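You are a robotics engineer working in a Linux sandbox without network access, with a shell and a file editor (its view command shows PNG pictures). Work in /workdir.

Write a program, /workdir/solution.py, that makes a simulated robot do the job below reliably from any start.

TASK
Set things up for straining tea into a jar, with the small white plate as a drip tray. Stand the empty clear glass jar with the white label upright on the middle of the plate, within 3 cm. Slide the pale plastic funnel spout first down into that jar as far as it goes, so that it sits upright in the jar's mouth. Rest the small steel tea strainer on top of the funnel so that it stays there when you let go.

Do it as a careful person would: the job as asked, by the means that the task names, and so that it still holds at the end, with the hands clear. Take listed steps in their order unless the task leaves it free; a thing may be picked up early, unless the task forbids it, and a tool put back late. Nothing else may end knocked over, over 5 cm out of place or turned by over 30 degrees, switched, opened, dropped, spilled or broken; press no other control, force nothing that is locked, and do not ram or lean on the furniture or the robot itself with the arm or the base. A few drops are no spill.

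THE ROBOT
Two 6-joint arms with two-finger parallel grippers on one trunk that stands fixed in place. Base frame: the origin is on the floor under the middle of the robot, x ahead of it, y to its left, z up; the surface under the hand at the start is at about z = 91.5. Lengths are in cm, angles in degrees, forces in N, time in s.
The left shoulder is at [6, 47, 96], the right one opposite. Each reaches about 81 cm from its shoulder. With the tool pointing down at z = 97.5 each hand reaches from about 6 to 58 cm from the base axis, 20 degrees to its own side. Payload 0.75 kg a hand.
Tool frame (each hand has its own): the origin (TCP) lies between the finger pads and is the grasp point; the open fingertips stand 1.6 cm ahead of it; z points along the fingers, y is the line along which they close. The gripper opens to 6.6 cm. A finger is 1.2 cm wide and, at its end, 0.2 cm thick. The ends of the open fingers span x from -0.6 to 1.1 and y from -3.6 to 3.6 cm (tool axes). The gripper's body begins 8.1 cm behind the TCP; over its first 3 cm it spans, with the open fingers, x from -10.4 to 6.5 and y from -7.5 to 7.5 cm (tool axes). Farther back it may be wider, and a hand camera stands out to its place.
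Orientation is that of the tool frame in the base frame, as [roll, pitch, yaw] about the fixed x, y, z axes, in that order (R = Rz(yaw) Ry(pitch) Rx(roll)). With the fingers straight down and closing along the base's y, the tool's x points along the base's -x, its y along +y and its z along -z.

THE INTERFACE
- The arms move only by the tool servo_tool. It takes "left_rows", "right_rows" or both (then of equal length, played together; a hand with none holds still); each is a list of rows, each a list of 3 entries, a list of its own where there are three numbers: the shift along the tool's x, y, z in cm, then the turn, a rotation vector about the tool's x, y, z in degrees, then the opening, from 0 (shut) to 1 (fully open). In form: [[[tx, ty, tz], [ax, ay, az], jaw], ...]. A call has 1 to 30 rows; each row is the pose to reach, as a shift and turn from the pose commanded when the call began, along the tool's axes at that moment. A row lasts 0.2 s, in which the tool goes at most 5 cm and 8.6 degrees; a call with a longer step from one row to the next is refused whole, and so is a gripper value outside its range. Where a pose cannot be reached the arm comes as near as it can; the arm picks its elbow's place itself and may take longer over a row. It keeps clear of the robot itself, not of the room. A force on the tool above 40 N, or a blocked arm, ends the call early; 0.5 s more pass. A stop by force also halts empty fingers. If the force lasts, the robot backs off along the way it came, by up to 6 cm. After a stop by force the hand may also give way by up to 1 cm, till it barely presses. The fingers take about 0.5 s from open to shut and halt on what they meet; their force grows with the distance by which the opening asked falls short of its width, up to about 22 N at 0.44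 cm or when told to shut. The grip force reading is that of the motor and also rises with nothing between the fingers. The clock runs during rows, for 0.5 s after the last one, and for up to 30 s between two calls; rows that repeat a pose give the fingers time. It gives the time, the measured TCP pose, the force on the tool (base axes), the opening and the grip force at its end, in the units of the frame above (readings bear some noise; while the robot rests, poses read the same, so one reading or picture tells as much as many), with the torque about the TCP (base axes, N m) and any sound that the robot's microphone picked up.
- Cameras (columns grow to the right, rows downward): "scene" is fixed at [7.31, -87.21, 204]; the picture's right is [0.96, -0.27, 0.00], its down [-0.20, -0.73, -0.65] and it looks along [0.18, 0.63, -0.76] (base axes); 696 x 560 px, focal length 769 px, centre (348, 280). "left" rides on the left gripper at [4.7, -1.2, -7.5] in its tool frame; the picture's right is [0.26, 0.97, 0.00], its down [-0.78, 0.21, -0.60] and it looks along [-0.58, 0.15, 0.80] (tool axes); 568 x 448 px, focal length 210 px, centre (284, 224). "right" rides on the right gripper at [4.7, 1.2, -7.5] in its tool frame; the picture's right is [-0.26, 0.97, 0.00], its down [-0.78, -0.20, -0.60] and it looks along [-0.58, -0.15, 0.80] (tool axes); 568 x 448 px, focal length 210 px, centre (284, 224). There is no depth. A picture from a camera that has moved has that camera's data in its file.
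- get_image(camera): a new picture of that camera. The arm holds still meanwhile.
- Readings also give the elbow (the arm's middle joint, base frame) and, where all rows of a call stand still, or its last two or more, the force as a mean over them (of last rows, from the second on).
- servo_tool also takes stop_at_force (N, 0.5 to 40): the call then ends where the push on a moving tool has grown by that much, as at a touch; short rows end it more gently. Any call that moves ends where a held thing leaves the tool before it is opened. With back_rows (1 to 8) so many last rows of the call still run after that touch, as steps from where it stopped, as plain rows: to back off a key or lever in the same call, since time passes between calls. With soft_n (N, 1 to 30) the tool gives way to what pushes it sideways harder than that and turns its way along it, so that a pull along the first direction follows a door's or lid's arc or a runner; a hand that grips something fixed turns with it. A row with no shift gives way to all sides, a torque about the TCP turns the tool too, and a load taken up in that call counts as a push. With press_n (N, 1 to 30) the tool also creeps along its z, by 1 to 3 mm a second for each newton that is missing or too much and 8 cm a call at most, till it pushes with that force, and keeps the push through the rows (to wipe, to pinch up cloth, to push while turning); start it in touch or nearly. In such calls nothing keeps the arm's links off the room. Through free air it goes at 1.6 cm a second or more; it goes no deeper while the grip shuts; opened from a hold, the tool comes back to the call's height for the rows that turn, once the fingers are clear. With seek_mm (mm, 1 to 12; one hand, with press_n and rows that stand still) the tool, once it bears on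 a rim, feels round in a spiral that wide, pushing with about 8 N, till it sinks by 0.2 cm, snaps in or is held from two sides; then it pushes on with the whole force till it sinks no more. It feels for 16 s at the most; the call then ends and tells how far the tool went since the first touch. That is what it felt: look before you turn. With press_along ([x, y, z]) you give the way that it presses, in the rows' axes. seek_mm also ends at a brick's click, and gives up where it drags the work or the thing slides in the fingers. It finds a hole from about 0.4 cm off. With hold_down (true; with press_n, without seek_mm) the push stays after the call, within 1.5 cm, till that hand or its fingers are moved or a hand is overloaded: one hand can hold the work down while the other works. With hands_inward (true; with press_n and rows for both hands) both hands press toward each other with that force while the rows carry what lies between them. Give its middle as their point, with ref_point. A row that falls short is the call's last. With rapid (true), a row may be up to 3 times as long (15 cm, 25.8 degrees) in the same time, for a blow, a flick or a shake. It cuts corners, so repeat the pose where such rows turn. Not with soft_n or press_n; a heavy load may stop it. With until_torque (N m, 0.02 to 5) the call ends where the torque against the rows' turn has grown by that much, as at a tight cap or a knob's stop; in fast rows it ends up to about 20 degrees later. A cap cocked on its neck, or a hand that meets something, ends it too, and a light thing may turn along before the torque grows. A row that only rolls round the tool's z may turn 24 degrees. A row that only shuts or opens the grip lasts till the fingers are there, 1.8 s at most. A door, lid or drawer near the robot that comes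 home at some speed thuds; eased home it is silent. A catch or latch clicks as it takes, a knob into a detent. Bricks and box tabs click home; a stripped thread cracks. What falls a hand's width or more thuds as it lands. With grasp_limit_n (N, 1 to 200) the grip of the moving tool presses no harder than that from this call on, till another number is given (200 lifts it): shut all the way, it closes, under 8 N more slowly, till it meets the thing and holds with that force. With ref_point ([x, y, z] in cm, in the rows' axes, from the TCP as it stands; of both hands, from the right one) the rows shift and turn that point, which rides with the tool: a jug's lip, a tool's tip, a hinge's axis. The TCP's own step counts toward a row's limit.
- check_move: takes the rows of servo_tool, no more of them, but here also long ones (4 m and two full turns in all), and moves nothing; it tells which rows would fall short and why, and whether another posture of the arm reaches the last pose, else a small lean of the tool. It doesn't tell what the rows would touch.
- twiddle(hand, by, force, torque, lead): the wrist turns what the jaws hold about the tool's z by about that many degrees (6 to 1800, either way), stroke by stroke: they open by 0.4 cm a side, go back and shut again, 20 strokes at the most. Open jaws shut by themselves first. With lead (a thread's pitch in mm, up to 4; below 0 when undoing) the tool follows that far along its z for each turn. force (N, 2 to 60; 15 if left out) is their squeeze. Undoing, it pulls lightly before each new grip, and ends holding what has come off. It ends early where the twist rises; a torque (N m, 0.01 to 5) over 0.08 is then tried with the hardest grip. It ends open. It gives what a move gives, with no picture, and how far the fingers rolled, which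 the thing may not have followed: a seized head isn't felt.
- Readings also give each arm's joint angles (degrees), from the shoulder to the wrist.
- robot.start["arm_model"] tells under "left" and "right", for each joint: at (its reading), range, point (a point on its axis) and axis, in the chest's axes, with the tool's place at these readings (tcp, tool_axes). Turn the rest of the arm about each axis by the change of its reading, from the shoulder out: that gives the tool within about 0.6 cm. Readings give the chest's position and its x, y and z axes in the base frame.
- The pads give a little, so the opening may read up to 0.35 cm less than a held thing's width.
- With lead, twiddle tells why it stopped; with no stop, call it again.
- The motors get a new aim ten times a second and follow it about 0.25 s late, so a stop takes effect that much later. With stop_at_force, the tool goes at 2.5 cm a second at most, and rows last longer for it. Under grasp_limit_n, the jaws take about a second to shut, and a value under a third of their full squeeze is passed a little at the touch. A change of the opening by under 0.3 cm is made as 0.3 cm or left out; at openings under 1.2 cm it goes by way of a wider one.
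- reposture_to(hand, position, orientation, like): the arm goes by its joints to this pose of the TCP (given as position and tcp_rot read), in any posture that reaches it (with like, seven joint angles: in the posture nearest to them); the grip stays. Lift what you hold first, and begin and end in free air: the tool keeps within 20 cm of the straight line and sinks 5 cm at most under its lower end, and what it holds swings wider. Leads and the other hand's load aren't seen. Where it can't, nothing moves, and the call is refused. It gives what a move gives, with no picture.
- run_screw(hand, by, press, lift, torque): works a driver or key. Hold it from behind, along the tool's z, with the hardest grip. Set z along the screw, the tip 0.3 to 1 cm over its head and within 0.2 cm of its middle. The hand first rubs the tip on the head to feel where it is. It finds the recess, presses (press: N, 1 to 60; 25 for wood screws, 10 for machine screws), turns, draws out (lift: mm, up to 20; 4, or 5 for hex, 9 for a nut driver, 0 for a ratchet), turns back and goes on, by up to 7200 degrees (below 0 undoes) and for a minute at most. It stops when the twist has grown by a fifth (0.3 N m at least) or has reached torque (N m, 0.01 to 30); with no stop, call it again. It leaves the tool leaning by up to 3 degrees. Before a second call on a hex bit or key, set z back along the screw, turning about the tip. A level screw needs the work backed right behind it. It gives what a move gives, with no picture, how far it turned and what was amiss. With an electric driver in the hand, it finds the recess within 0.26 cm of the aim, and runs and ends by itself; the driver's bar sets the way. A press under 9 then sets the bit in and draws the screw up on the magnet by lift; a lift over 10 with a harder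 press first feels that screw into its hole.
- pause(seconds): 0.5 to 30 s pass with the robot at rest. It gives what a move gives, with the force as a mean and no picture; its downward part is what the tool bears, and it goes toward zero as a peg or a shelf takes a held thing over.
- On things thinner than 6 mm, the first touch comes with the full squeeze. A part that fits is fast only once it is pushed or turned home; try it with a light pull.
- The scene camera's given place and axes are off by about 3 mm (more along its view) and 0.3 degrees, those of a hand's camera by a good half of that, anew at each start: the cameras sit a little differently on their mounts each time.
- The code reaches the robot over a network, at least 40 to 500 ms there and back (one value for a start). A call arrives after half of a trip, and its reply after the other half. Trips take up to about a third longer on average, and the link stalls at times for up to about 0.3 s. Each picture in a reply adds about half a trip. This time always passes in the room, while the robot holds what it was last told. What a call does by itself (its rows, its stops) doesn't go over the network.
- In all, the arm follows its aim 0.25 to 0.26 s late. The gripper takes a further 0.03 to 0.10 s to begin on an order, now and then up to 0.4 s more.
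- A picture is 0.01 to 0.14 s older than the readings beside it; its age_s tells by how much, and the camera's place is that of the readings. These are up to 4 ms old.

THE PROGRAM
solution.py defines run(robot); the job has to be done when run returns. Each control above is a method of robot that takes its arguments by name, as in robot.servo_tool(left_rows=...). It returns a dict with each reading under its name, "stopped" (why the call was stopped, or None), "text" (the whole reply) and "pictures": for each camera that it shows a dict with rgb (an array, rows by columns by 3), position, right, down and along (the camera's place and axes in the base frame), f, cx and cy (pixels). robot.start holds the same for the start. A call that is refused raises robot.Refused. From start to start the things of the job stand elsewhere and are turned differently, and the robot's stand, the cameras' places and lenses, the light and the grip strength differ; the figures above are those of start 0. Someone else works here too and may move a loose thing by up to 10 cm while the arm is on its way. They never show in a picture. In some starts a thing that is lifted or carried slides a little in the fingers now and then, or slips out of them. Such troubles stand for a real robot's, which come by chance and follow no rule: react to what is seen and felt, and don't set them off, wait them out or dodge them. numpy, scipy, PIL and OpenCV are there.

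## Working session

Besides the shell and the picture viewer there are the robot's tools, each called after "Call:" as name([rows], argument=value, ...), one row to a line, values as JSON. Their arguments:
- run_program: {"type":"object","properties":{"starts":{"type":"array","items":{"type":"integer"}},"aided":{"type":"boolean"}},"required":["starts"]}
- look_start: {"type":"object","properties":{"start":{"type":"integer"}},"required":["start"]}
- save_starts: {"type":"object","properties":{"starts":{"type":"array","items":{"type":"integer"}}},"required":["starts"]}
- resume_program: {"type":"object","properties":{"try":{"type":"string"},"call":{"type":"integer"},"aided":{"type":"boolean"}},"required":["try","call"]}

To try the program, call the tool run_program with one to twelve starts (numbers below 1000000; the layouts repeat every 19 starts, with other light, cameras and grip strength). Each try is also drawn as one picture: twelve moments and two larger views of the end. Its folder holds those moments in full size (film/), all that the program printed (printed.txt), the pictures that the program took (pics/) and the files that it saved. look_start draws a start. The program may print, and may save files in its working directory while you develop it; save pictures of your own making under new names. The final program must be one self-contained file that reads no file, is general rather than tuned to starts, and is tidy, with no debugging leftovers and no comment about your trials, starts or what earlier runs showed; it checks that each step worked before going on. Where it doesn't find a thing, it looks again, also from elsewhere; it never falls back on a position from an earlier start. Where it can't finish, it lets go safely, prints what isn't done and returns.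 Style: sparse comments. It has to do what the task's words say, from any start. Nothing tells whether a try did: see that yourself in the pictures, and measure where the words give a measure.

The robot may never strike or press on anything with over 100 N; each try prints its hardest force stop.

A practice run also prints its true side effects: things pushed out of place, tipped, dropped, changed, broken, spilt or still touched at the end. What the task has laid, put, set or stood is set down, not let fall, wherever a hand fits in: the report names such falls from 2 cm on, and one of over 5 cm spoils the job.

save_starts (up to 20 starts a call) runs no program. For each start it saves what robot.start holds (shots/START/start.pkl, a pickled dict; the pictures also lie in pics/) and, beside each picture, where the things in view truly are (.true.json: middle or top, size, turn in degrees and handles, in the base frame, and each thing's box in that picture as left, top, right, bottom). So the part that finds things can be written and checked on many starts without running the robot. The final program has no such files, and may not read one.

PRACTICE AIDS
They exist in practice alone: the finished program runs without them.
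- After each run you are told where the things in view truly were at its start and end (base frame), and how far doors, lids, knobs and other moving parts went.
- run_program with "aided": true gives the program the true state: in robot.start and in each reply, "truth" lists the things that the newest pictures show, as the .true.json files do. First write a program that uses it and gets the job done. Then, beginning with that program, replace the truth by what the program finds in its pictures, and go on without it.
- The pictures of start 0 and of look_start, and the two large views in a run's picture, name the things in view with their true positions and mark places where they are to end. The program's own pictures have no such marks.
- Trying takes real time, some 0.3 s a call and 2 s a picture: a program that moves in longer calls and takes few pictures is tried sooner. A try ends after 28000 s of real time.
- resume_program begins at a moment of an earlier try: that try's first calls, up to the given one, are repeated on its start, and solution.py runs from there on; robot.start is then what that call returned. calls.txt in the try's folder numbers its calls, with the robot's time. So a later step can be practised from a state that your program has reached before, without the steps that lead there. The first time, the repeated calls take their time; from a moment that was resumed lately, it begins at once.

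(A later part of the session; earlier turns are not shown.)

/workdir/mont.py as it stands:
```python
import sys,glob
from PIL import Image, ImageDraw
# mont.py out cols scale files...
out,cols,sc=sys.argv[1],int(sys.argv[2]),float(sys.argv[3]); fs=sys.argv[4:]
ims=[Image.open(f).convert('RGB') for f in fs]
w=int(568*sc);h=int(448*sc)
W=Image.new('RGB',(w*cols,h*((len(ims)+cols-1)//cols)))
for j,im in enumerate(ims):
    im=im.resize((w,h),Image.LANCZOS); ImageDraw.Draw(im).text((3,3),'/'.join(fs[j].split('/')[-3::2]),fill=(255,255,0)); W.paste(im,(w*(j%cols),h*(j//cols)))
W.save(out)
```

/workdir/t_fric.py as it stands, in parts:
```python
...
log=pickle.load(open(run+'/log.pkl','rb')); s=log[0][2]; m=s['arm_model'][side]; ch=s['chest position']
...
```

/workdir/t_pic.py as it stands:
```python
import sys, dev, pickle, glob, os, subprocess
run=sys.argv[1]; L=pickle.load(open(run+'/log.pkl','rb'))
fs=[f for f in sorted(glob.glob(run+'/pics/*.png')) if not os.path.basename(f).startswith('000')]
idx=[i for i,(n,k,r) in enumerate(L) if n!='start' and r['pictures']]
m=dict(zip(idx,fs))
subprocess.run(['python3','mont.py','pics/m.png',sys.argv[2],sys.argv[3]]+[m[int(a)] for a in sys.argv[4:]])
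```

```bash
cd /workdir && cat runs/014_start10/log.txt | cut -c1-200 | sed -n 18,135p
```

```text
  search True [1.24, 0.12, 0.1, 0.05, 0.03] [0.1  0.17 0.32 0.08 0.05 0.24 0.28] jar [48.96  8.51 91.12] yaw -12 up [0. 0.] ask 0 | d [0.76 0.51 0.12] yaw -99.0 tilt 0 4s
  search True [2.95, 0.04, 0.02, 0.01, 0.01] [0.   0.   0.62 0.74 0.59 0.34 0.65] funnel [ 46.59 -27.55 105.81] yaw 0 up [0. 0.] ask 0 | d [0.59 0.45 0.01] yaw -90.0 tilt 0 3s
  search True [1.55, 1.55, 1.54, 1.53, 0.39] [0.56 0.24 0.21 0.   0.24 0.07 0.23] strainer [34.55 11.58 94.59] yaw -84 up [-2. 14.] ask 0 | d [ 0.75  0.76 -0.1 ] yaw -83.0 tilt 0 4s
go 19 left t59.9 n1 [ 47.08  16.2  112.21] err [ 0.63  0.06 -1.54] slack 2.3 F [-18.  12. -13.] o 6.6  
  pic 20 left 82 [-0.03 -2.34  1.13  0.69  0.08 -0.26]
  search True [0.67, 0.62, 0.58, 0.56, -0.15, -0.18] [0.4  0.26] jar [49.27  8.51 91.21] yaw -9 up [-1. -1.] ask 1 | d [0.97 0.41 0.2 ] yaw -99.0 tilt 0 2s
PLAN jar left [-3.4   0.67 11.1 ] z [-0.28 -0.69 -0.66] 0s
go 22 left t66.5 n1 [ 48.77  15.77 107.27] err [ 0.42  0.   -0.98] slack 2.6 F [-20.   6.  -6.] o 6.6  
  pic 23 left 63 [ 0.84 -1.45  1.75  0.51  0.02 -0.87]
  search True [0.56, 0.56, 0.44, -0.08, -0.1, -0.13] [0.37 0.19] jar [46.61  6.63 91.08] yaw -10 up [0. 0.] ask 0 | d [0.81 0.53 0.08] yaw -97.0 tilt 0 2s
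!! MISHAP in confirm the jar is not where it was
go 25 left t72.7 n1 [ 44.97  14.09 112.58] err [ 0.46 -0.29 -1.13] slack 2.7 F [ 3. -2. -6.] o 6.6  
  pic 26 left 70 [-0.39 -2.23  1.23  0.66  0.12 -0.28]
  search True [0.67, 0.59, 0.58, -0.02, -0.06, -0.17] [0.47 0.2 ] jar [46.86  6.54 90.97] yaw -9 up [-2.  0.] ask 2 | d [ 0.91  0.48 -0.03] yaw -97.0 tilt 0 2s
PLAN jar right [ 3.4  -0.67 11.1 ] z [ 0.3   0.7  -0.64] 0s
go 28 left t83.2 n1 [ 17.56  60.35 109.37] err [-0.44  0.35 -0.63] slack 5.3 F [-4. -6. -6.] o 6.6  
go 30 right t91.8 n1 [ 47.61  -1.25 105.27] err [ 0.52 -0.35 -2.68] slack 6.7 F [-16. -13.  -6.] o 6.6  
  pic 31 right 55 [-1.    0.11 -0.49  0.59  0.37 -0.49]
  search True [0.27, 0.21, 0.07, 0.06, 0.05, 0.04] [0.27 0.01] jar [46.63  6.73 91.04] yaw -8 up [-1. -2.] ask 2 | d [0.7  0.47 0.03] yaw -97.0 tilt 0 2s
  follow True 0.25 [0.25] jar [46.24  6.94 91.02] yaw 11 up [-1. -2.] ask 2 | d [0.37 0.65 0.02] yaw -97.0 tilt 0
go 34 right t99.5 n1 [ 50.04   3.26 103.1 ] err [ 0.61 -0.31 -1.41] slack 1.4 F [ -6. -10.  -3.] o 2.77  
  pic 35 right 38 [-1.41  0.25 -0.69  0.63  0.4  -0.52]
  search False [0.18, 0.13, 0.08, 0.07, 0.06, 0.03] [ 0.22 -0.03] jar [46.24  6.94 91.02] yaw 11 up [-1. -2.] ask 2 | d [ 0.47 -0.15 -0.38] yaw -96.0 tilt 7 3s
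  follow True 0.17 [0.17] jar [46.6   7.32 91.01] yaw 5 up [-1. -2.] ask 2 | d [ 0.82  0.24 -0.39] yaw -96.0 tilt 7
go 39 right t108.3 n1 [ 49.34   3.66 104.44] err [-0.12 -0.01 -0.06] slack 2.5 F [ 2.  2. -6.] o 2.81  
  pic 40 right 52 [-1.11  0.3  -0.44  0.64  0.41 -0.57]
  search False [0.11, 0.1, 0.09, 0.07, -0.0, 0.0] [ 0.18 -0.06] jar [46.6   7.32 91.01] yaw 5 up [-1. -2.] ask 2 | d [ 1.02  0.04 -0.49] yaw -95.0 tilt 9 2s
  follow True 0.16 [0.16] jar [46.42  7.87 90.66] yaw 1 up [-1. -2.] ask 2 | d [ 0.82  0.59 -0.84] yaw -95.0 tilt 9
go 42 right t115.0 n2 [ 49.78   6.81 104.4 ] err [ 0.16 -0.1   2.6 ] slack 2.0 F [ -9. -12.   0.] o 2.75  
!! MISHAP in take the fingers met the jar too soon
GRIP 43 right 0.5 3.25 0.0
go 44 right t118.6 n1 [ 48.4    2.62 108.14] err [-0.34  0.15  0.32] slack 4.1 F [19. 18.  3.] o 3.26  
go 46 right t127.6 n1 [ 17.73 -60.86 109.59] err [-0.27 -0.86 -0.41] slack 5.3 F [-2.  6. -9.] o 6.56  
go 47 left t133.8 n1 [ 45.2   14.35 112.87] err [ 0.65  0.39 -1.05] slack 1.1 F [-20.  14. -15.] o 6.6  
  pic 48 left 91 [-0.45 -2.21  1.09  0.7   0.09 -0.29]
  search True [0.66, 0.64, 0.63, -0.0, -0.13, -0.19] [0.5  0.16] jar [46.75  6.86 91.17] yaw -3 up [ 0. -0.] ask 0 | d [0.76 0.53 0.17] yaw -93.0 tilt 0 2s
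PLAN jar left [-3.4   0.67 11.1 ] z [-0.22 -0.73 -0.65] 0s
go 50 left t140.7 n1 [ 45.59  14.15 106.87] err [ 0.21 -0.09 -1.26] slack 6.0 F [-0. -2.  3.] o 6.6  
  pic 51 left 54 [ 0.75 -1.53  1.5   0.54  0.18 -0.82]
  search True [0.48, 0.46, 0.42, -0.11, -0.17, -0.2] [0.29 0.18] jar [46.87  6.94 91.15] yaw -9 up [-1. -2.] ask 2 | d [0.77 0.48 0.14] yaw -93.0 tilt 0 2s
  follow True 0.31 [0.31] jar [46.84  6.98 91.17] yaw -8 up [-1. -2.] ask 2 | d [0.74 0.52 0.17] yaw -93.0 tilt 0
go 54 left t147.3 n1 [ 44.67  10.63 104.42] err [ 0.26  0.17 -0.37] slack 5.3 F [17. -3. 12.] o 2.75  
  pic 55 left 31 [ 0.61 -1.53  1.3   0.53  0.07 -0.82]
  search True [0.48, 0.37, 0.3, 0.3, 0.04, 0.04] [0.26 0.22] jar [46.9   6.88 91.25] yaw -6 up [-1. -4.] ask 4 | d [0.87 0.48 0.04] yaw -93.0 tilt 3 3s
  follow True 0.25 [0.25] jar [46.9   6.89 91.21] yaw -8 up [-2. -4.] ask 4 | d [ 0.85  0.49 -0.  ] yaw -93.0 tilt 3
go 58 left t154.6 n1 [ 44.27   9.65 104.81] err [-0.06 -0.14 -0.13] slack 4.7 F [-17.  11.  -1.] o 2.79  
  pic 59 left 33 [ 0.52 -1.49  1.31  0.55  0.06 -0.77]
  search True [0.65, 0.37, 0.37, 0.28, 0.05, -0.13] [0.34 0.31] jar [46.55  6.88 91.5 ] yaw -3 up [-0. -8.] ask 8 | d [0.82 0.51 0.05] yaw -90.0 tilt 6 2s
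  follow True 0.35 [0.35] jar [46.55  6.85 91.54] yaw -3 up [-0. -7.] ask 7 | d [0.82 0.6  0.1 ] yaw -90.0 tilt 6
go 62 left t161.9 n1 [ 43.82   8.81 105.02] err [-0.1  -0.09 -0.39] slack 5.0 F [ 2.  3. -2.] o 2.79  
  pic 63 left 31 [ 0.35 -1.62  1.23  0.57  0.01 -0.72]
  search True [0.61, 0.59, 0.58, 0.58, 0.55, 0.49] [0.29 0.32] jar [46.32  6.86 91.8 ] yaw 0 up [ -0. -11.] ask 11 | d [0.81 0.55 0.19] yaw -87.0 tilt 9 3s
  follow True 0.31 [0.31] jar [46.28  6.9  91.81] yaw -5 up [ -0. -11.] ask 11 | d [0.75 0.63 0.21] yaw -87.0 tilt 9
go 65 left t169.4 n2 [ 42.64   5.55 102.4 ] err [-0.26 -0.21 -0.48] slack 3.9 F [ 2. -0.  6.] o 2.81  
go 67 left t172.0 n1 [ 43.     5.65 102.09] err [ 0.1  -0.11 -0.79] slack 3.9 F [ 7. -5. -4.] o 2.81  
GRIP 68 left 0 0.44 33.3
go 69 left t175.6 n1 [ 42.99   5.95 106.86] err [-0.14  0.12  0.41] slack 2.2 F [-22.  16. -12.] o 0.41  
  pic 70 left 28 [ 0.15 -2.04  1.64  0.47 -0.16 -0.74]
  in_hand True 0.21 [0.21] 0.1 jar [45.24  5.72 95.77] yaw -0 up [ 5. -1.] ask 5 | d [0.95 0.26 0.25] yaw -103.0 tilt 6
go 71 right t183.5 n1 [ 32.17 -19.73 113.69] err [ 0.3   0.05 -1.17] slack 9.9 F [-7. -7. -6.] o 6.56  
go 72 left t188.1 n3 [ 38.52 -11.26 105.05] err [-0.14 -0.18  0.17] slack -0.5 F [-7. 11. -4.] o 0.34  
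  pic 73 left 26 [-1.36 -1.86  0.86 -0.02 -0.29 -0.07]
  in_hand True 0.16 [0.16] 0.14 jar [ 40.55 -10.73  94.39] yaw 27 up [5. 5.] ask 7 | d [1.12 0.34 0.65] yaw -75.0 tilt 7
  pic 74 right 74 [-0.62 -0.23 -0.86  0.6   0.22 -0.48]
  in_hand True 0.39 [0.05 0.01 0.33] 0.48 jar [ 40.07 -10.77  94.05] yaw 25 up [5. 5.] ask 7 | d [0.62 0.36 0.41] yaw -75.0 tilt 7
  follow True 1.47 [0.45 0.55 0.48] plate [41.61 -9.59 91.06] yaw 0 up [0. 0.] ask 0 | d [0.61 0.41 0.06] yaw -90.0 tilt 0
!! MISHAP in put the jar needs a new grip
go 78 left t202.8 n3 [ 42.81   4.86 107.03] err [-0.    0.07  0.07] slack 0.5 F [ 28. -23.  10.] o 0.34  
go 79 left t205.3 n1 [ 42.83   4.72 103.17] err [ 0.02 -0.07  0.22] slack 2.4 F [ 24. -20.   6.] o 0.34  
GRIP 80 left 0.42 2.74 0.0
go 81 left t209.0 n1 [ 42.89   7.23 109.48] err [-0.07 -0.02  1.15] slack 2.1 F [ 18. -16.   9.] o 2.74  
go 82 right t214.8 n1 [ 18.43 -59.72 109.11] err [ 0.43  0.28 -0.89] slack 5.4 F [-3.  6. -9.] o 6.56  
go 83 left t216.8 n1 [ 44.07  13.75 113.94] err [-0.24  0.17  0.72] slack 2.5 F [ 20. -15.  12.] o 6.6  
  pic 84 left 73 [-0.33 -2.17  1.14  0.72  0.05 -0.18]
go 85 left t221.3 n1 [ 38.52   8.93 114.64] err [-0.27  0.3   1.42] slack 3.6 F [-7. 12. -8.] o 6.6  
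  pic 86 left 86 [-1.4  -2.3  -0.07  0.39 -0.14  0.1 ]
  search True [1.25, 1.21, 1.18, 0.28, 0.25, 0.18] [0.51 0.47 0.27] jar [45.83  7.48 91.13] yaw 1 up [ 1. -1.] ask 1 | d [0.79 0.51 0.13] yaw -87.0 tilt 0 5s
PLAN jar left [-3.4   0.67 11.1 ] z [-0.17 -0.74 -0.65] 0s
go 88 left t233.2 n1 [ 43.94  14.52 108.6 ] err [-0.09 -0.07  0.44] slack 8.0 F [-16.   6.  -6.] o 6.6  
  pic 89 left 56 [ 0.92 -1.57  1.58  0.57  0.13 -0.7 ]
  search True [0.58, 0.58, 0.53, -0.03, -0.05, -0.18] [0.27 0.32] jar [45.84  7.51 91.09] yaw 2 up [ 0. -1.] ask 1 | d [0.78 0.51 0.09] yaw -87.0 tilt 0 2s
  follow True 0.3 [0.3] jar [45.84  7.56 91.16] yaw 2 up [ 0. -1.] ask 1 | d [0.78 0.56 0.16] yaw -87.0 tilt 0
go 91 left t238.9 n1 [ 42.94  10.67 104.7 ] err [-0.16 -0.05 -0.1 ] slack 8.8 F [2. 1. 6.] o 2.81  
  pic 92 left 37 [ 0.96 -1.6   1.4   0.51  0.11 -0.67]
  search True [0.54, 0.54, -0.02, -0.03, -0.11, -0.12] [0.24 0.31] jar [45.88  7.48 91.06] yaw 5 up [ 0. -0.] ask 0 | d [0.8  0.58 0.06] yaw -87.0 tilt 0 2s
  follow True 0.27 [0.27] jar [45.8   7.61 91.25] yaw 1 up [ 0. -0.] ask 0 | d [0.71 0.7  0.25] yaw -87.0 tilt 0
go 94 left t244.6 n2 [ 42.42   8.06 102.76] err [-0.   -0.14  0.4 ] slack 9.4 F [2. 1. 7.] o 2.79  
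go 96 left t247.2 n1 [ 42.4    8.17 102.8 ] err [-0.02 -0.03  0.44] slack 9.4 F [-7.  4.  8.] o 2.77  
GRIP 97 left 0 0.56 33.4
go 99 left t251.9 n1 [ 42.65   8.26 104.73] err [ 0.16 -0.03 -0.95] slack 8.0 F [ 18. -10.   1.] o 0.32  
  pic 100 left 26 [ 0.74 -1.54  1.48  0.49  0.06 -0.64]
  in_hand True 0.2 [0.2] 0.06 jar [43.59  6.86 93.17] yaw 1 up [11.  3.] ask 12 | d [1.03 0.2  0.44] yaw -85.0 tilt 14
go 101 right t259.9 n1 [ 32.12 -19.8  113.51] err [ 0.27  0.04 -1.35] slack 10.1 F [-8. -6. -8.] o 6.56  
go 103 left t266.6 n3 [ 38.21 -10.07 106.16] err [-0.1  -0.05  0.77] slack 2.4 F [-15.  20. -11.] o 0.26  
  pic 104 left 45 [-1.37 -1.71  0.63  0.1  -0.18  0.12]
  in_hand True 0.16 [0.16] 0.15 jar [ 40.83 -10.32  95.57] yaw 20 up [1. 4.] ask 4 | d [1.06 0.53 1.05] yaw -69.0 tilt 5
  pic 105 right 85 [-0.64 -0.23 -0.86  0.61  0.23 -0.45]
  in_hand True 0.53 [0.13 0.07 0.33] 0.54 jar [ 40.42 -10.18  94.69] yaw 21 up [4. 2.] ask 4 | d [0.78 0.54 0.08] yaw -69.0 tilt 5
  follow True 1.45 [0.4  0.58 0.47] plate [41.6  -9.59 91.06] yaw 0 up [0. 0.] ask 0 | d [0.6  0.41 0.06] yaw -90.0 tilt 0
go 107 left t276.4 n2 [ 38.01 -10.4  103.68] err [-0.21 -0.27  0.29] slack 3.6 F [ 13. -21.   8.] o 0.26  
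GRIP 108 left 0.42 2.75 0.1
go 109 left t280.0 n1 [ 36.77  -6.71 107.32] err [ 0.04 -0.04 -0.49] slack 5.2 F [ 13. -20.   3.] o 2.75  
go 110 left t282.0 n1 [ 33.86   2.46 114.93] err [-0.21  0.08  0.07] slack 6.8 F [  9. -13.   4.] o 6.56  
  pic 111 left 66 [-1.4  -2.05  0.3   0.16 -0.27  0.31]
  pic 112 right 98 [-0.65 -0.21 -0.87  0.6   0.22 -0.45]
  follow True 1.81 [0.7  0.61 0.5 ] plate [41.62 -9.55 91.01] yaw 0 up [-1.  0.] ask 1 | d [0.61 0.45 0.01] yaw -90.0 tilt 0
  follow True 1.08 [0.39 0.28 0.41] jar [ 41.36 -10.07  91.68] yaw 21 up [-0.  1.] ask 1 | d [0.73 0.43 0.08] yaw -71.0 tilt 0
go 114 left t292.6 n1 [ 17.83  60.55 109.52] err [-0.17  0.55 -0.48] slack 5.8 F [-4. -6. -7.] o 6.56  
go 115 right t296.3 n1 [ 40.59 -26.71 122.62] err [ 0.48  0.35 -0.68] slack 2.5 F [-13.  -9. -18.] o 6.56  
  pic 116 right 76 [-0.57 -0.26 -1.57  0.68  0.17  0.03]
  search True [1.11, 1.07, 0.65, -0.11, -0.18, -0.34] [0.44 0.67] funnel [ 46.47 -27.68 106.08] yaw 0 up [-1.  1.] ask 1 | d [0.54 0.23 0.28] yaw -90.0 tilt 0 2s
PLAN funnel right [-4.55 -0.   -0.45] z [ 0.35  0.16 -0.92] 1s
go 118 right t305.9 n1 [ 39.25 -29.05 113.25] err [ 0.46  0.1  -0.64] slack 11.4 F [12.  8.  8.] o 6.56  
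  pic 119 right 111 [-0.88 -0.09 -1.05  0.69 -0.08 -0.29]
  search True [1.33, 1.17, 0.0, -0.07, -0.13, -0.16] [0.76 0.57] funnel [ 46.67 -27.79 105.92] yaw 0 up [ 1. -0.] ask 1 | d [0.58 0.23 0.12] yaw -90.0 tilt 0 2s
  follow True 0.77 [0.77] funnel [ 46.66 -27.77 105.92] yaw 0 up [ 1. -0.] ask 1 | d [0.56 0.25 0.12] yaw -90.0 tilt 0
go 121 right t311.6 n1 [ 40.98 -28.61 109.09] err [ 0.11 -0.17  0.02] slack 12.6 F [1. 0. 8.] o 3.26  
  pic 122 right 71 [-0.9  -0.01 -0.92  0.72 -0.05 -0.28]
```

View /workdir/runs/014_start10/film.png

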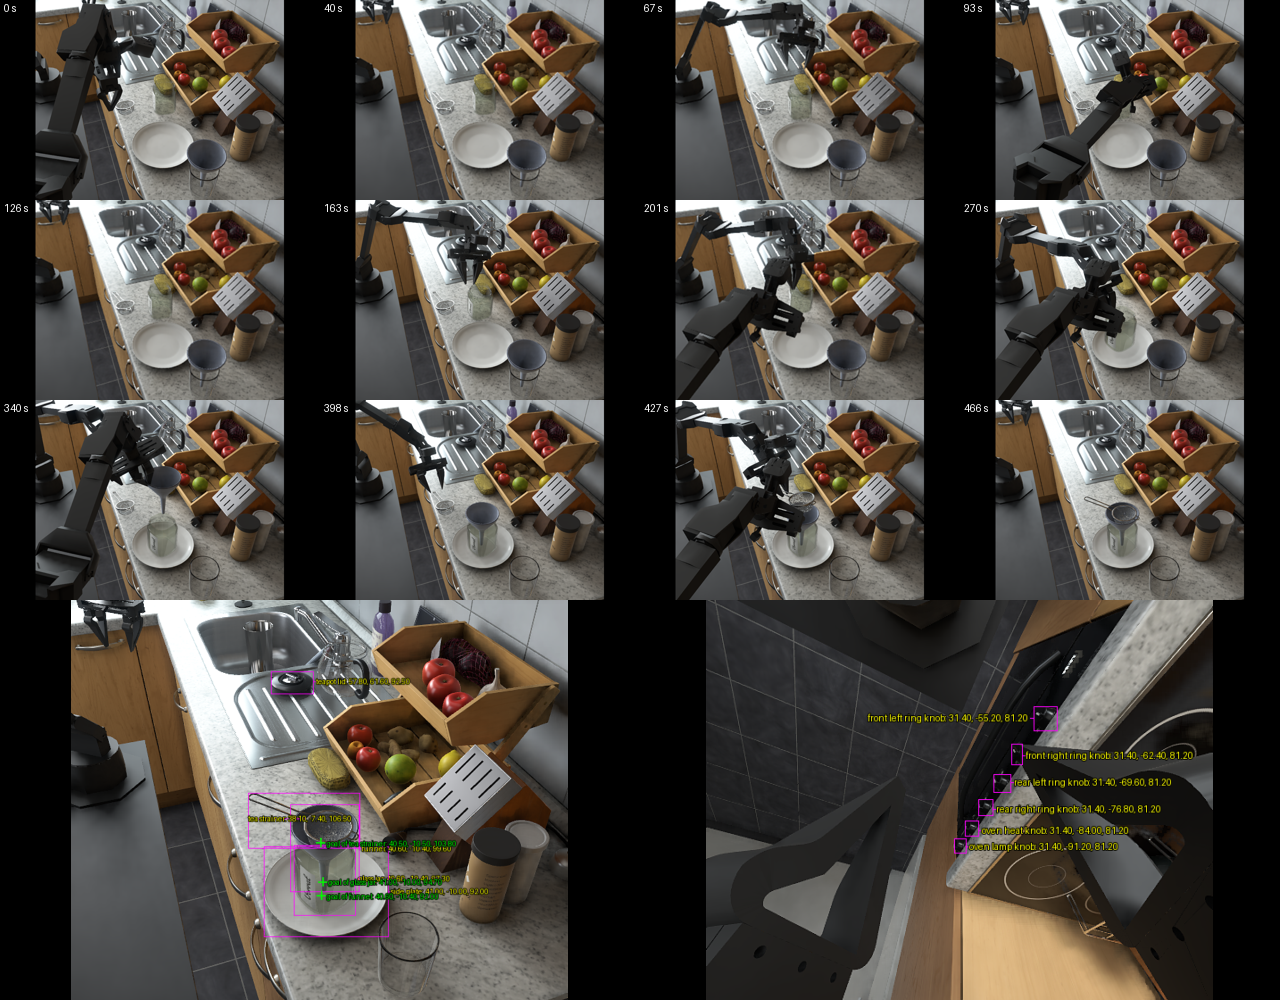

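```bash
cd /workdir; cat > t_calls.py <<'EOF'
import pickle, sys, numpy as np
from scipy.spatial.transform import Rotation as R
np.set_printoptions(precision=2, suppress=True, linewidth=200)
L=pickle.load(open(sys.argv[1]+'/log.pkl','rb')); a,b=int(sys.argv[2]),int(sys.argv[3])
for i in range(a,b+1):
    n,k,r=L[i]
    if n!='servo_tool': print(i,n,k); continue
    s='left' if 'left_rows' in k else 'right'; rows=k[s+'_rows']
    p=[x[2] for x in L[:i] if s+'_position' in x[2]][-1]
    Rm=R.from_euler('xyz',p[s+'_tcp_rot'],degrees=True).as_matrix()
    cmd=Rm@np.array(rows[-1][0]); got=np.array(r[s+'_position'])-p[s+'_position']
    print(i,s,len(rows),'cmd',cmd,'got',got,'pos',r[s+'_position'],'J',r[s+'_joint angles'],'F',r[s+'_ft_force'], r['text'][:0])
EOF
python3 t_calls.py runs/014_start10 27 44; python3 t_calls.py runs/014_start10 49 68
```

```text
27 get_image {'camera': 'scene'}
28 left 27 cmd [-26.86  46.23  -3.52] got [-27.56  46.16  -3.8 ] pos [16.9, 60.23, 109.65] J [-51.5, -33.4, 0.0, 113.3, 0.9, 102.6, -3.0] F [-4.4, -5.9, -5.6] 
29 right 30 cmd [27.22 55.59 -3.33] got [27.19 55.4  -4.22] pos [45.07, -5.22, 105.7] J [42.8, 15.7, 0.0, 80.5, 17.8, 42.1, -46.7] F [-13.0, -9.5, -7.1] 
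30 right 3 cmd [ 1.82  3.69 -0.27] got [ 1.85  3.79 -0.27] pos [46.92, -1.43, 105.43] J [41.7, 24.4, 0.0, 69.4, 28.4, 45.5, -59.9] F [-15.6, -12.6, -5.9] 
31 get_image {'camera': 'right'}
32 get_image {'camera': 'scene'}
33 right 6 cmd [ 2.26  4.51 -2.18] got [ 2.66  4.27 -1.87] pos [49.58, 2.84, 103.56] J [38.5, 43.8, 0.0, 41.5, 42.0, 62.8, -78.1] F [-21.4, -17.7, -4.6] 
34 right 3 cmd [-0.78  0.33  1.21] got [-0.13  0.05  0.03] pos [49.45, 2.89, 103.59] J [38.5, 43.7, 0.0, 41.8, 42.3, 62.8, -78.2] F [-6.2, -9.7, -2.9] 
35 get_image {'camera': 'right'}
36 get_image {'camera': 'scene'}
37 right 3 cmd [-0.59  0.35  1.4 ] got [-0.8   0.71  0.56] pos [48.65, 3.6, 104.15] J [40.4, 39.7, 0.0, 48.4, 41.0, 56.1, -75.6] F [23.8, 16.5, 5.9] 
38 right 2 cmd [ 0.25 -0.39  0.87] got [ 0.03 -0.14  0.31] pos [48.68, 3.46, 104.46] J [40.5, 38.8, 0.0, 49.4, 40.5, 55.1, -75.2] F [24.5, 17.3, 4.1] 
39 right 2 cmd [ 0.21 -0.12  1.02] got [ 0.03 -0.2   0.5 ] pos [48.71, 3.26, 104.96] J [40.3, 38.3, 0.0, 49.5, 40.5, 55.2, -75.3] F [1.9, 2.5, -6.5] 
40 get_image {'camera': 'right'}
41 get_image {'camera': 'scene'}
42 right 7 cmd [ 0.12  3.51 -3.92] got [0.43 3.14 0.01] pos [49.14, 6.4, 104.97] J [43.7, 41.3, 0.0, 45.3, 35.8, 48.8, -67.6] F [-9.3, -12.0, 0.5] 
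43 right 3 cmd [ 0.32 -0.49  3.67] got [ 0.08 -0.01  0.22] pos [49.22, 6.39, 105.19] J [43.6, 41.3, 0.0, 45.1, 35.8, 48.8, -67.8] F [0.4, -0.9, -4.6] 
44 right 6 cmd [-1.45 -4.6   3.26] got [-1.46 -4.18  3.52] pos [47.76, 2.21, 108.71] J [41.2, 30.4, 0.0, 57.5, 38.9, 48.9, -72.0] F [18.7, 18.1, 3.4] 
49 get_image {'camera': 'scene'}
50 left 9 cmd [ 0.29  0.12 -6.22] got [ 0.35 -0.17 -5.99] pos [44.89, 14.06, 107.16] J [22.8, 25.4, 0.0, 65.5, 49.9, 88.4, -64.5] F [-0.5, -1.5, 3.0] 
51 get_image {'camera': 'left'}
52 get_image {'camera': 'scene'}
53 left 4 cmd [-0.72 -4.17 -2.3 ] got [-0.68 -3.61 -1.86] pos [44.21, 10.45, 105.3] J [27.1, 29.2, 0.0, 62.6, 49.4, 86.4, -68.0] F [-11.8, 10.4, 4.2] 
54 left 2 cmd [-0.6  -0.04  0.66] got [-0.08  0.   -0.06] pos [44.13, 10.45, 105.24] J [27.1, 29.0, 0.0, 63.2, 49.4, 86.1, -68.1] F [17.1, -2.6, 12.3] 
55 get_image {'camera': 'left'}
56 get_image {'camera': 'scene'}
57 left 2 cmd [-0.18 -0.82  0.23] got [-0.67 -1.03  0.48] pos [43.46, 9.42, 105.72] J [29.3, 29.1, 0.0, 60.5, 46.2, 86.6, -65.1] F [-17.6, 12.5, -3.3] 
58 left 2 cmd [ 0.41  0.25 -0.41] got [ 0.28  0.16 -0.09] pos [43.74, 9.58, 105.63] J [29.0, 29.7, 0.0, 59.7, 46.2, 87.3, -64.5] F [-16.7, 10.7, -1.3] 
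59 get_image {'camera': 'left'}
60 get_image {'camera': 'scene'}
61 left 3 cmd [-0.79 -0.74  1.19] got [-0.28 -0.68  0.11] pos [43.46, 8.9, 105.74] J [30.5, 27.7, 0.0, 61.8, 43.9, 83.4, -58.4] F [17.7, -6.3, 9.8] 
62 left 2 cmd [ 0.01 -0.12  0.74] got [-0.19 -0.15  0.05] pos [43.27, 8.75, 105.79] J [31.0, 27.6, 0.0, 61.8, 43.4, 83.4, -57.5] F [1.9, 2.6, -2.0] 
63 get_image {'camera': 'left'}
64 get_image {'camera': 'scene'}
65 left 6 cmd [-1.11 -3.09 -4.17] got [-1.2  -3.21 -2.67] pos [42.07, 5.54, 103.12] J [35.7, 32.9, 0.0, 56.1, 39.3, 84.4, -53.8] F [2.5, -0.5, 6.0] 
66 left 2 cmd [0.35 0.42 1.27] got [ 0.28  0.13 -0.21] pos [42.35, 5.67, 102.91] J [35.3, 32.9, 0.0, 56.7, 39.9, 83.8, -54.3] F [6.8, -5.1, 1.0] 
67 left 2 cmd [0.02 0.07 0.95] got [ 0.08 -0.03 -0.1 ] pos [42.43, 5.64, 102.81] J [35.3, 32.9, 0.0, 57.0, 39.8, 83.4, -54.2] F [6.7, -4.8, -4.5] 
68 left 3 cmd [ 0. -0. -0.] got [0.13 0.18 0.36] pos [42.56, 5.82, 103.17] J [35.1, 32.5, 0.0, 56.9, 39.7, 83.4, -54.6] F [5.4, -3.5, -3.8] 
```

```bash
cd /workdir && python3 t_pic.py runs/014_start10 3 0.75 31 35 40 51 55 63
```

```text
(no output)
```

View /workdir/pics/m.png

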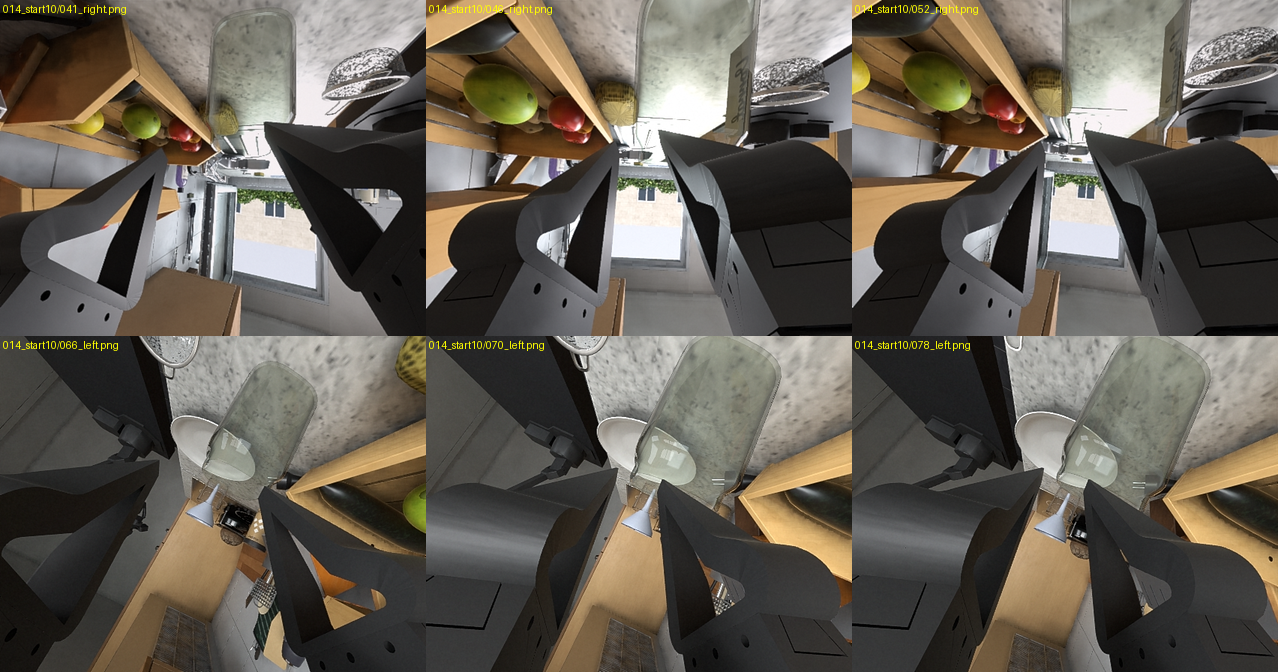

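```bash
cd /workdir && cat dev.py | head -40; cat t_fric.py | head -60; python3 - <<'EOF'
import pickle
L=pickle.load(open('runs/014_start10/log.pkl','rb'))
print(L[33][2]['text']); print(L[0][2].keys())
EOF
```

```text
import pickle, glob, os, json, numpy as np
from PIL import Image
np.set_printoptions(precision=2,suppress=True,linewidth=200)
def lib(*parts):
    g={}
    for p in parts: exec(compile(open(f'/workdir/src/{p}.py').read(),p,'exec'),g)
    return g
def pics(run):
    """yield (call no, cam, picture dict, last readings, truth)"""
    log=pickle.load(open(run+'/log.pkl','rb'))
    fs=sorted(glob.glob(run+'/pics/*.png')); fs=[f for f in fs if not os.path.basename(f).startswith('000')]
    last=None;k=0;out=[]
    for n,a,r in log:
        if 'left_position' in r: last=r
        for c,p in r['pictures'].items():
            if n=='start': f=f'{run}/pics/000_{c}.png'
            else: f=fs[k];k+=1
            p=dict(p);p['rgb']=np.array(Image.open(f).convert('RGB'))
            out.append((os.path.basename(f)[:3],c,p,last,r.get('truth')))
    return out
import cv2
def views(run, g, which=1):
    P=pics(run); out=[]
    scs=[p for n,c,p,l,t in P if c=='scene']
    ref,seen=g['grain'](g['View'](scs[min(which,len(scs)-1)]))
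    for n,c,p,l,t in P:
        v=g['View'](p,None if c=='scene' else np.array(l[c+'_position'])); v.n=n; v.cam=c; v.truth=t; v.last=l; v.agree=999
        if c!='scene':
            v.hide_fingers(c,l[c+'_opening'])
            v.agree=g['locate_camera'](v,ref,np.array([3,3,3,.6,.6,.6]))
        out.append(v)
    return out
def tr(t,name):
    for x in t or []:
        if x['name']==name and 'centre' in x: return x
def crop(v, curves, size=500, pad=1.15, label='', box=None, draw=True):
    px=[v.pixels(c) for c in curves]; a=np.vstack(px) if box is None else v.pixels(box)
    c=(a.min(0)+a.max(0))/2; h=max((a.max(0)-a.min(0)).max()/2*pad,10); s=size/(2*h)
    M=np.array([[s,0,size/2-c[0]*s],[0,s,size/2-c[1]*s]])
    im=cv2.warpAffine(v.rgb,M,(size,size),flags=cv2.INTER_CUBIC)
import sys
from dev import *
g=lib('a_geom','c_view');globals().update(g)
def fk(m,chest,q):
    T=pose(np.array(m['tcp']),Rotation.from_matrix(np.array(m['tool_axes']).T).as_matrix())
    for j in range(6,-1,-1):
        if j==2: continue
        R=turn(unit(m['axis'][j])*(q[j]-m['at'][j])); p=np.array(m['point'][j])
        T=pose(p-R@p,R)@T
    return shifted(T,np.array(chest))
def ik(m,chest,T,q):
    def f(q):
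        A=fk(m,chest,q); return np.r_[A[:3,3]-T[:3,3],turn_of(A[:3,:3]@T[:3,:3].T)*.3]
    return least_squares(f,q).x
run,side=sys.argv[1:3]
log=pickle.load(open(run+'/log.pkl','rb')); s=log[0][2]; m=s['arm_model'][side]; ch=s['chest position']
C=fk(m,ch,m['at']); q0=np.array(m['at']); qc0=q0
k=[0,1,3,4,5,6]
for n,a,r in log[1:]:
    if side+'_rows' in a and n=='servo_tool':
        rows=a[side+'_rows']; row=rows[-1]; C=C@pose(row[0],turn(row[1]))
        q=np.array(r[side+'_joint angles']); qc=ik(m,ch,C,q)
        T=fk(m,ch,q)
        print(len(rows),'dq',np.round(q-q0,1)[k],'cmd-read',np.round(qc-q,1)[k],'F',r[side+'_ft_force'],'fk',np.round(T[:3,3]-r[side+'_position'],1))
        q0=q
time: 98.0
left_position: [16.96, 60.35, 109.76]
left_tcp_rot: [-179.0, -2.1, -131.5]
left_ft_force: [-1.2, -2.5, -0.9]
left_wrist_torque: [-0.09, 0.04, -0.08]
left_opening: 6.6
left_grip_force: 0.1
left_joint angles: [-51.6, -33.3, 0.0, 113.0, 0.9, 102.5, -2.9]
left_elbow: [-1.09, 38.03, 124.31]
right_position: [49.58, 2.84, 103.56]
right_tcp_rot: [-157.0, 47.6, -62.2]
right_ft_force: [-21.4, -17.7, -4.6]
right_wrist_torque: [0.07, -0.25, -0.29]
right_opening: 2.79
right_grip_force: 0.1
right_joint angles: [38.5, 43.8, 0.0, 41.5, 42.0, 62.8, -78.1]
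right_elbow: [25.6, -31.41, 113.51]
right joints allow a turn about the tool's z of: [250.0, -90.0]
chest position: [0.01, 0.0, 96.01]
chest axes: [[1.0, 0.0, 0.0], [0.0, 1.0, 0.0001], [0.0, -0.0001, 1.0]]
dict_keys(['stopped', 'text', 'time', 'left_position', 'left_tcp_rot', 'left_ft_force', 'left_wrist_torque', 'left_opening', 'left_grip_force', 'left_joint angles', 'left_elbow', 'right_position', 'right_tcp_rot', 'right_ft_force', 'right_wrist_torque', 'right_opening', 'right_grip_force', 'right_joint angles', 'right_elbow', 'chest position', 'chest axes', 'truth', 'pictures', 'arm_model'])
```

```bash
cd /workdir && python3 t_fric.py runs/014_start10 right | cut -c1-150 | head -50
```

```text
12 dq [-108.6  -46.8   67.5    1.2  -19.9  -58.5] cmd-read [ 1.6  0.1 -1.  -1.1 -0.2  1.6] F [-4.4, 5.8, -5.8] fk [-0.  0. -0.]
15 dq [ 82.9  21.4 -27.1  -6.6  -8.1  17.2] cmd-read [ 0.6  0.6 -0.7 -0.5  0.   0. ] F [-9.0, -5.7, -9.5] fk [ 0. -0. -0.]
5 dq [  9.1  20.4 -24.3   2.9   1.9  -7.4] cmd-read [ 0.4  1.  -1.4 -0.3  1.   0. ] F [-12.3, -11.5, -13.9] fk [ 0.  -0.   0.1]
5 dq [ 11.9  11.3 -17.1   2.5   6.2  -7.5] cmd-read [ 0.3  0.5 -0.5 -0.1  0.  -0.1] F [-12.0, -18.1, -17.7] fk [ 0. -0. -0.]
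20 dq [-105.   -52.2   67.5    1.2    1.    -4.9] cmd-read [ 1.5  0.1 -1.1 -1.1 -0.1  1.3] F [-4.6, 7.1, -7.9] fk [0. 0. 0.]
30 dq [ 92.9  48.  -32.   16.6 -60.  -45.1] cmd-read [-0.1  0.7 -0.8  0.1  0.5 -0.2] F [-13.0, -9.5, -7.1] fk [ 0.  -0.   0.1]
3 dq [ -1.1   8.7 -11.1  10.6   3.4 -13.2] cmd-read [-0.1  0.3 -0.4 -0.1  0.2 -0.3] F [-15.6, -12.6, -5.9] fk [ 0.1 -0.   0. ]
6 dq [ -3.2  19.4 -27.9  13.6  17.3 -18.2] cmd-read [ 0.3  0.4  0.   0.   0.1 -0.2] F [-21.4, -17.7, -4.6] fk [0. 0. 0.]
3 dq [ 0.  -0.1  0.3  0.3  0.  -0.1] cmd-read [ 0.9 -1.2  0.8  0.1 -0.5 -0.4] F [-6.2, -9.7, -2.9] fk [ 0. -0. -0.]
3 dq [ 1.9 -4.   6.6 -1.3 -6.7  2.6] cmd-read [ 0.7 -2.1  1.2 -0.4 -0.9  0.1] F [23.8, 16.5, 5.9] fk [ 0. -0.  0.]
2 dq [ 0.1 -0.9  1.  -0.5 -1.   0.4] cmd-read [ 0.3 -2.3  0.8 -0.1 -0.5 -0.1] F [24.5, 17.3, 4.1] fk [0.  0.  0.1]
2 dq [-0.2 -0.5  0.1  0.   0.1 -0.1] cmd-read [ 0.2 -2.1 -0.3  0.2 -0.1 -0.3] F [1.9, 2.5, -6.5] fk [ 0.1 -0.   0. ]
7 dq [ 3.4  3.  -4.2 -4.7 -6.4  7.7] cmd-read [ 0.6  0.9 -0.2 -0.4  0.6 -0.1] F [-9.3, -12.0, 0.5] fk [ 0.  -0.   0.1]
3 dq [-0.1  0.  -0.2  0.   0.  -0.2] cmd-read [ 0.3 -1.6 -0.5 -0.1 -0.4  0.3] F [0.4, -0.9, -4.6] fk [ 0.1 -0.1 -0. ]
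6 dq [ -2.4 -10.9  12.4   3.1   0.1  -4.2] cmd-read [-0.1 -2.1  0.7  0.  -0.1 -0.2] F [18.7, 18.1, 3.4] fk [ 0.1 -0.   0. ]
30 dq [-66.6 -71.6  58.3 -38.2  49.9  78.9] cmd-read [ 2.2  0.7 -1.1 -1.3  0.4  2. ] F [-4.5, 2.9, -9.8] fk [ 0. -0.  0.]
5 dq [-30.7   9.2  -4.3   3.    3.5 -12.6] cmd-read [ 1.5 -0.1 -1.2 -1.   0.5  1.3] F [-2.2, 5.8, -9.3] fk [ 0.  0. -0.]
24 dq [102.3  10.9  -7.4  -3.1 -44.2   5.3] cmd-read [ 0.   0.9 -0.9  0.  -0.1 -0.4] F [-7.3, -7.0, -6.4] fk [0. 0. 0.]
24 dq [-95.4 -11.2   8.6   0.9  44.5   0.4] cmd-read [ 1.3  0.  -1.  -1.1  0.3  1.2] F [-3.1, 6.1, -9.4] fk [ 0. -0.  0.]
25 dq [ 95.2  11.8  -8.9  -0.2 -43.8  -1.5] cmd-read [ 0.3  0.9 -0.9 -0.4 -0.2  0.4] F [-8.2, -5.7, -8.2] fk [ 0.  0. -0.]
13 dq [ -9.5  27.7 -55.4 -13.8  50.8  35.8] cmd-read [ 0.3  1.  -1.1 -0.8  0.6  0.1] F [-12.7, -9.3, -18.0] fk [ 0.  0. -0.]
21 dq [ -7.8 -17.7  42.   12.3 -30.5 -98.4] cmd-read [ 0.5 -0.9  0.3 -0.8 -0.4  0.1] F [11.6, 8.1, 8.5] fk [ 0. -0. -0.]
4 dq [-1.1  2.   5.6  1.7 -8.6 -1.2] cmd-read [ 0.3  0.7  0.1 -0.5 -0.2  0.4] F [1.4, 0.5, 7.6] fk [-0.  0. -0.]
6 dq [-0.2  2.1  5.5  1.1 -9.4 -0.2] cmd-read [ 0.6  0.8 -0.1 -0.7  0.2  0.4] F [0.9, 1.2, 6.6] fk [ 0. -0.  0.]
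2 dq [ 0.4  0.1 -0.4 -0.5  0.8  0.4] cmd-read [ 0.4  0.8 -0.9 -0.7  0.4  0.4] F [-10.5, -6.8, -7.6] fk [0. 0. 0.]
3 dq [ 0.   0.  -0.1 -0.1  0.   0. ] cmd-read [ 0.4  0.8 -0.8 -0.6  0.4  0.4] F [-9.6, -5.3, 0.3] fk [ 0.  -0.   0.1]
10 dq [  0.1   2.  -21.8  -0.4  20.1   0.9] cmd-read [ 0.5  0.6 -0.7 -0.6  0.1  0.3] F [-11.8, -6.6, -12.2] fk [-0.  0.  0.]
19 dq [ 27.1  21.4 -33.5 -10.8  14.5  21.7] cmd-read [ 0.2  0.5 -0.6 -0.3  0.3  0. ] F [-11.5, -17.2, -17.9] fk [ 0.  0. -0.]
26 dq [ -6.5  -8.   30.5  10.  -19.6 -33. ] cmd-read [ 0.  -1.1 -0.2 -0.   0.3 -0.2] F [11.1, 15.0, 6.8] fk [ 0.1 -0.  -0. ]
2 dq [-0.1 -0.4  0.   0.4  0.6 -0.5] cmd-read [-0.1 -1.4 -0.  -0.1  0.1 -0. ] F [9.0, 11.7, 1.0] fk [ 0.  0. -0.]
9 dq [-1.7 -2.6  7.1  3.2 -7.  -2.1] cmd-read [ 0.1 -1.1  0.2 -0.2 -0.2 -0. ] F [11.8, 12.8, 6.6] fk [ 0. -0.  0.]
2 dq [ 0.3  0.   0.2 -0.4 -0.2  0.2] cmd-read [ 0.3 -0.5  0.2 -0.4 -0.3  0.1] F [7.3, 7.4, 4.8] fk [ 0.1 -0.   0. ]
3 dq [ 0.1  0.   0.2 -0.2 -0.2  0. ] cmd-read [ 0.2 -0.5  0.  -0.2 -0.1  0.1] F [3.6, 4.5, 1.4] fk [ 0. -0. -0.]
6 dq [-0.2 -3.  -6.4  0.   9.3  0. ] cmd-read [-0.  -1.1 -0.6 -0.3 -0.   0.4] F [-0.3, 1.3, -7.5] fk [-0.  0.  0.]
19 dq [  0.4 -25.6  26.8  -3.1 -21.6  77.6] cmd-read [ 0.2 -0.4 -0.  -0.2 -0.1  0.2] F [5.8, 7.1, 5.2] fk [ 0. -0. -0.]
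24 dq [-99.6 -10.6   8.5   1.2  44.2  -2.6] cmd-read [ 1.9 -0.1 -1.1 -1.2  0.4  1.7] F [-3.7, 6.9, -10.2] fk [ 0. -0.  0.]
24 dq [ 98.2  12.1  -9.   -0.9 -43.3   1.8] cmd-read [ 0.3  0.9 -0.6 -0.5 -0.4  0.2] F [-8.7, -6.0, -7.6] fk [ 0.  -0.   0.1]
24 dq [-95.8 -12.1   9.8   0.4  43.5   1. ] cmd-read [ 1.3 -0.1 -1.  -0.9  0.4  0.8] F [-2.6, 6.0, -9.5] fk [0. 0. 0.]
```

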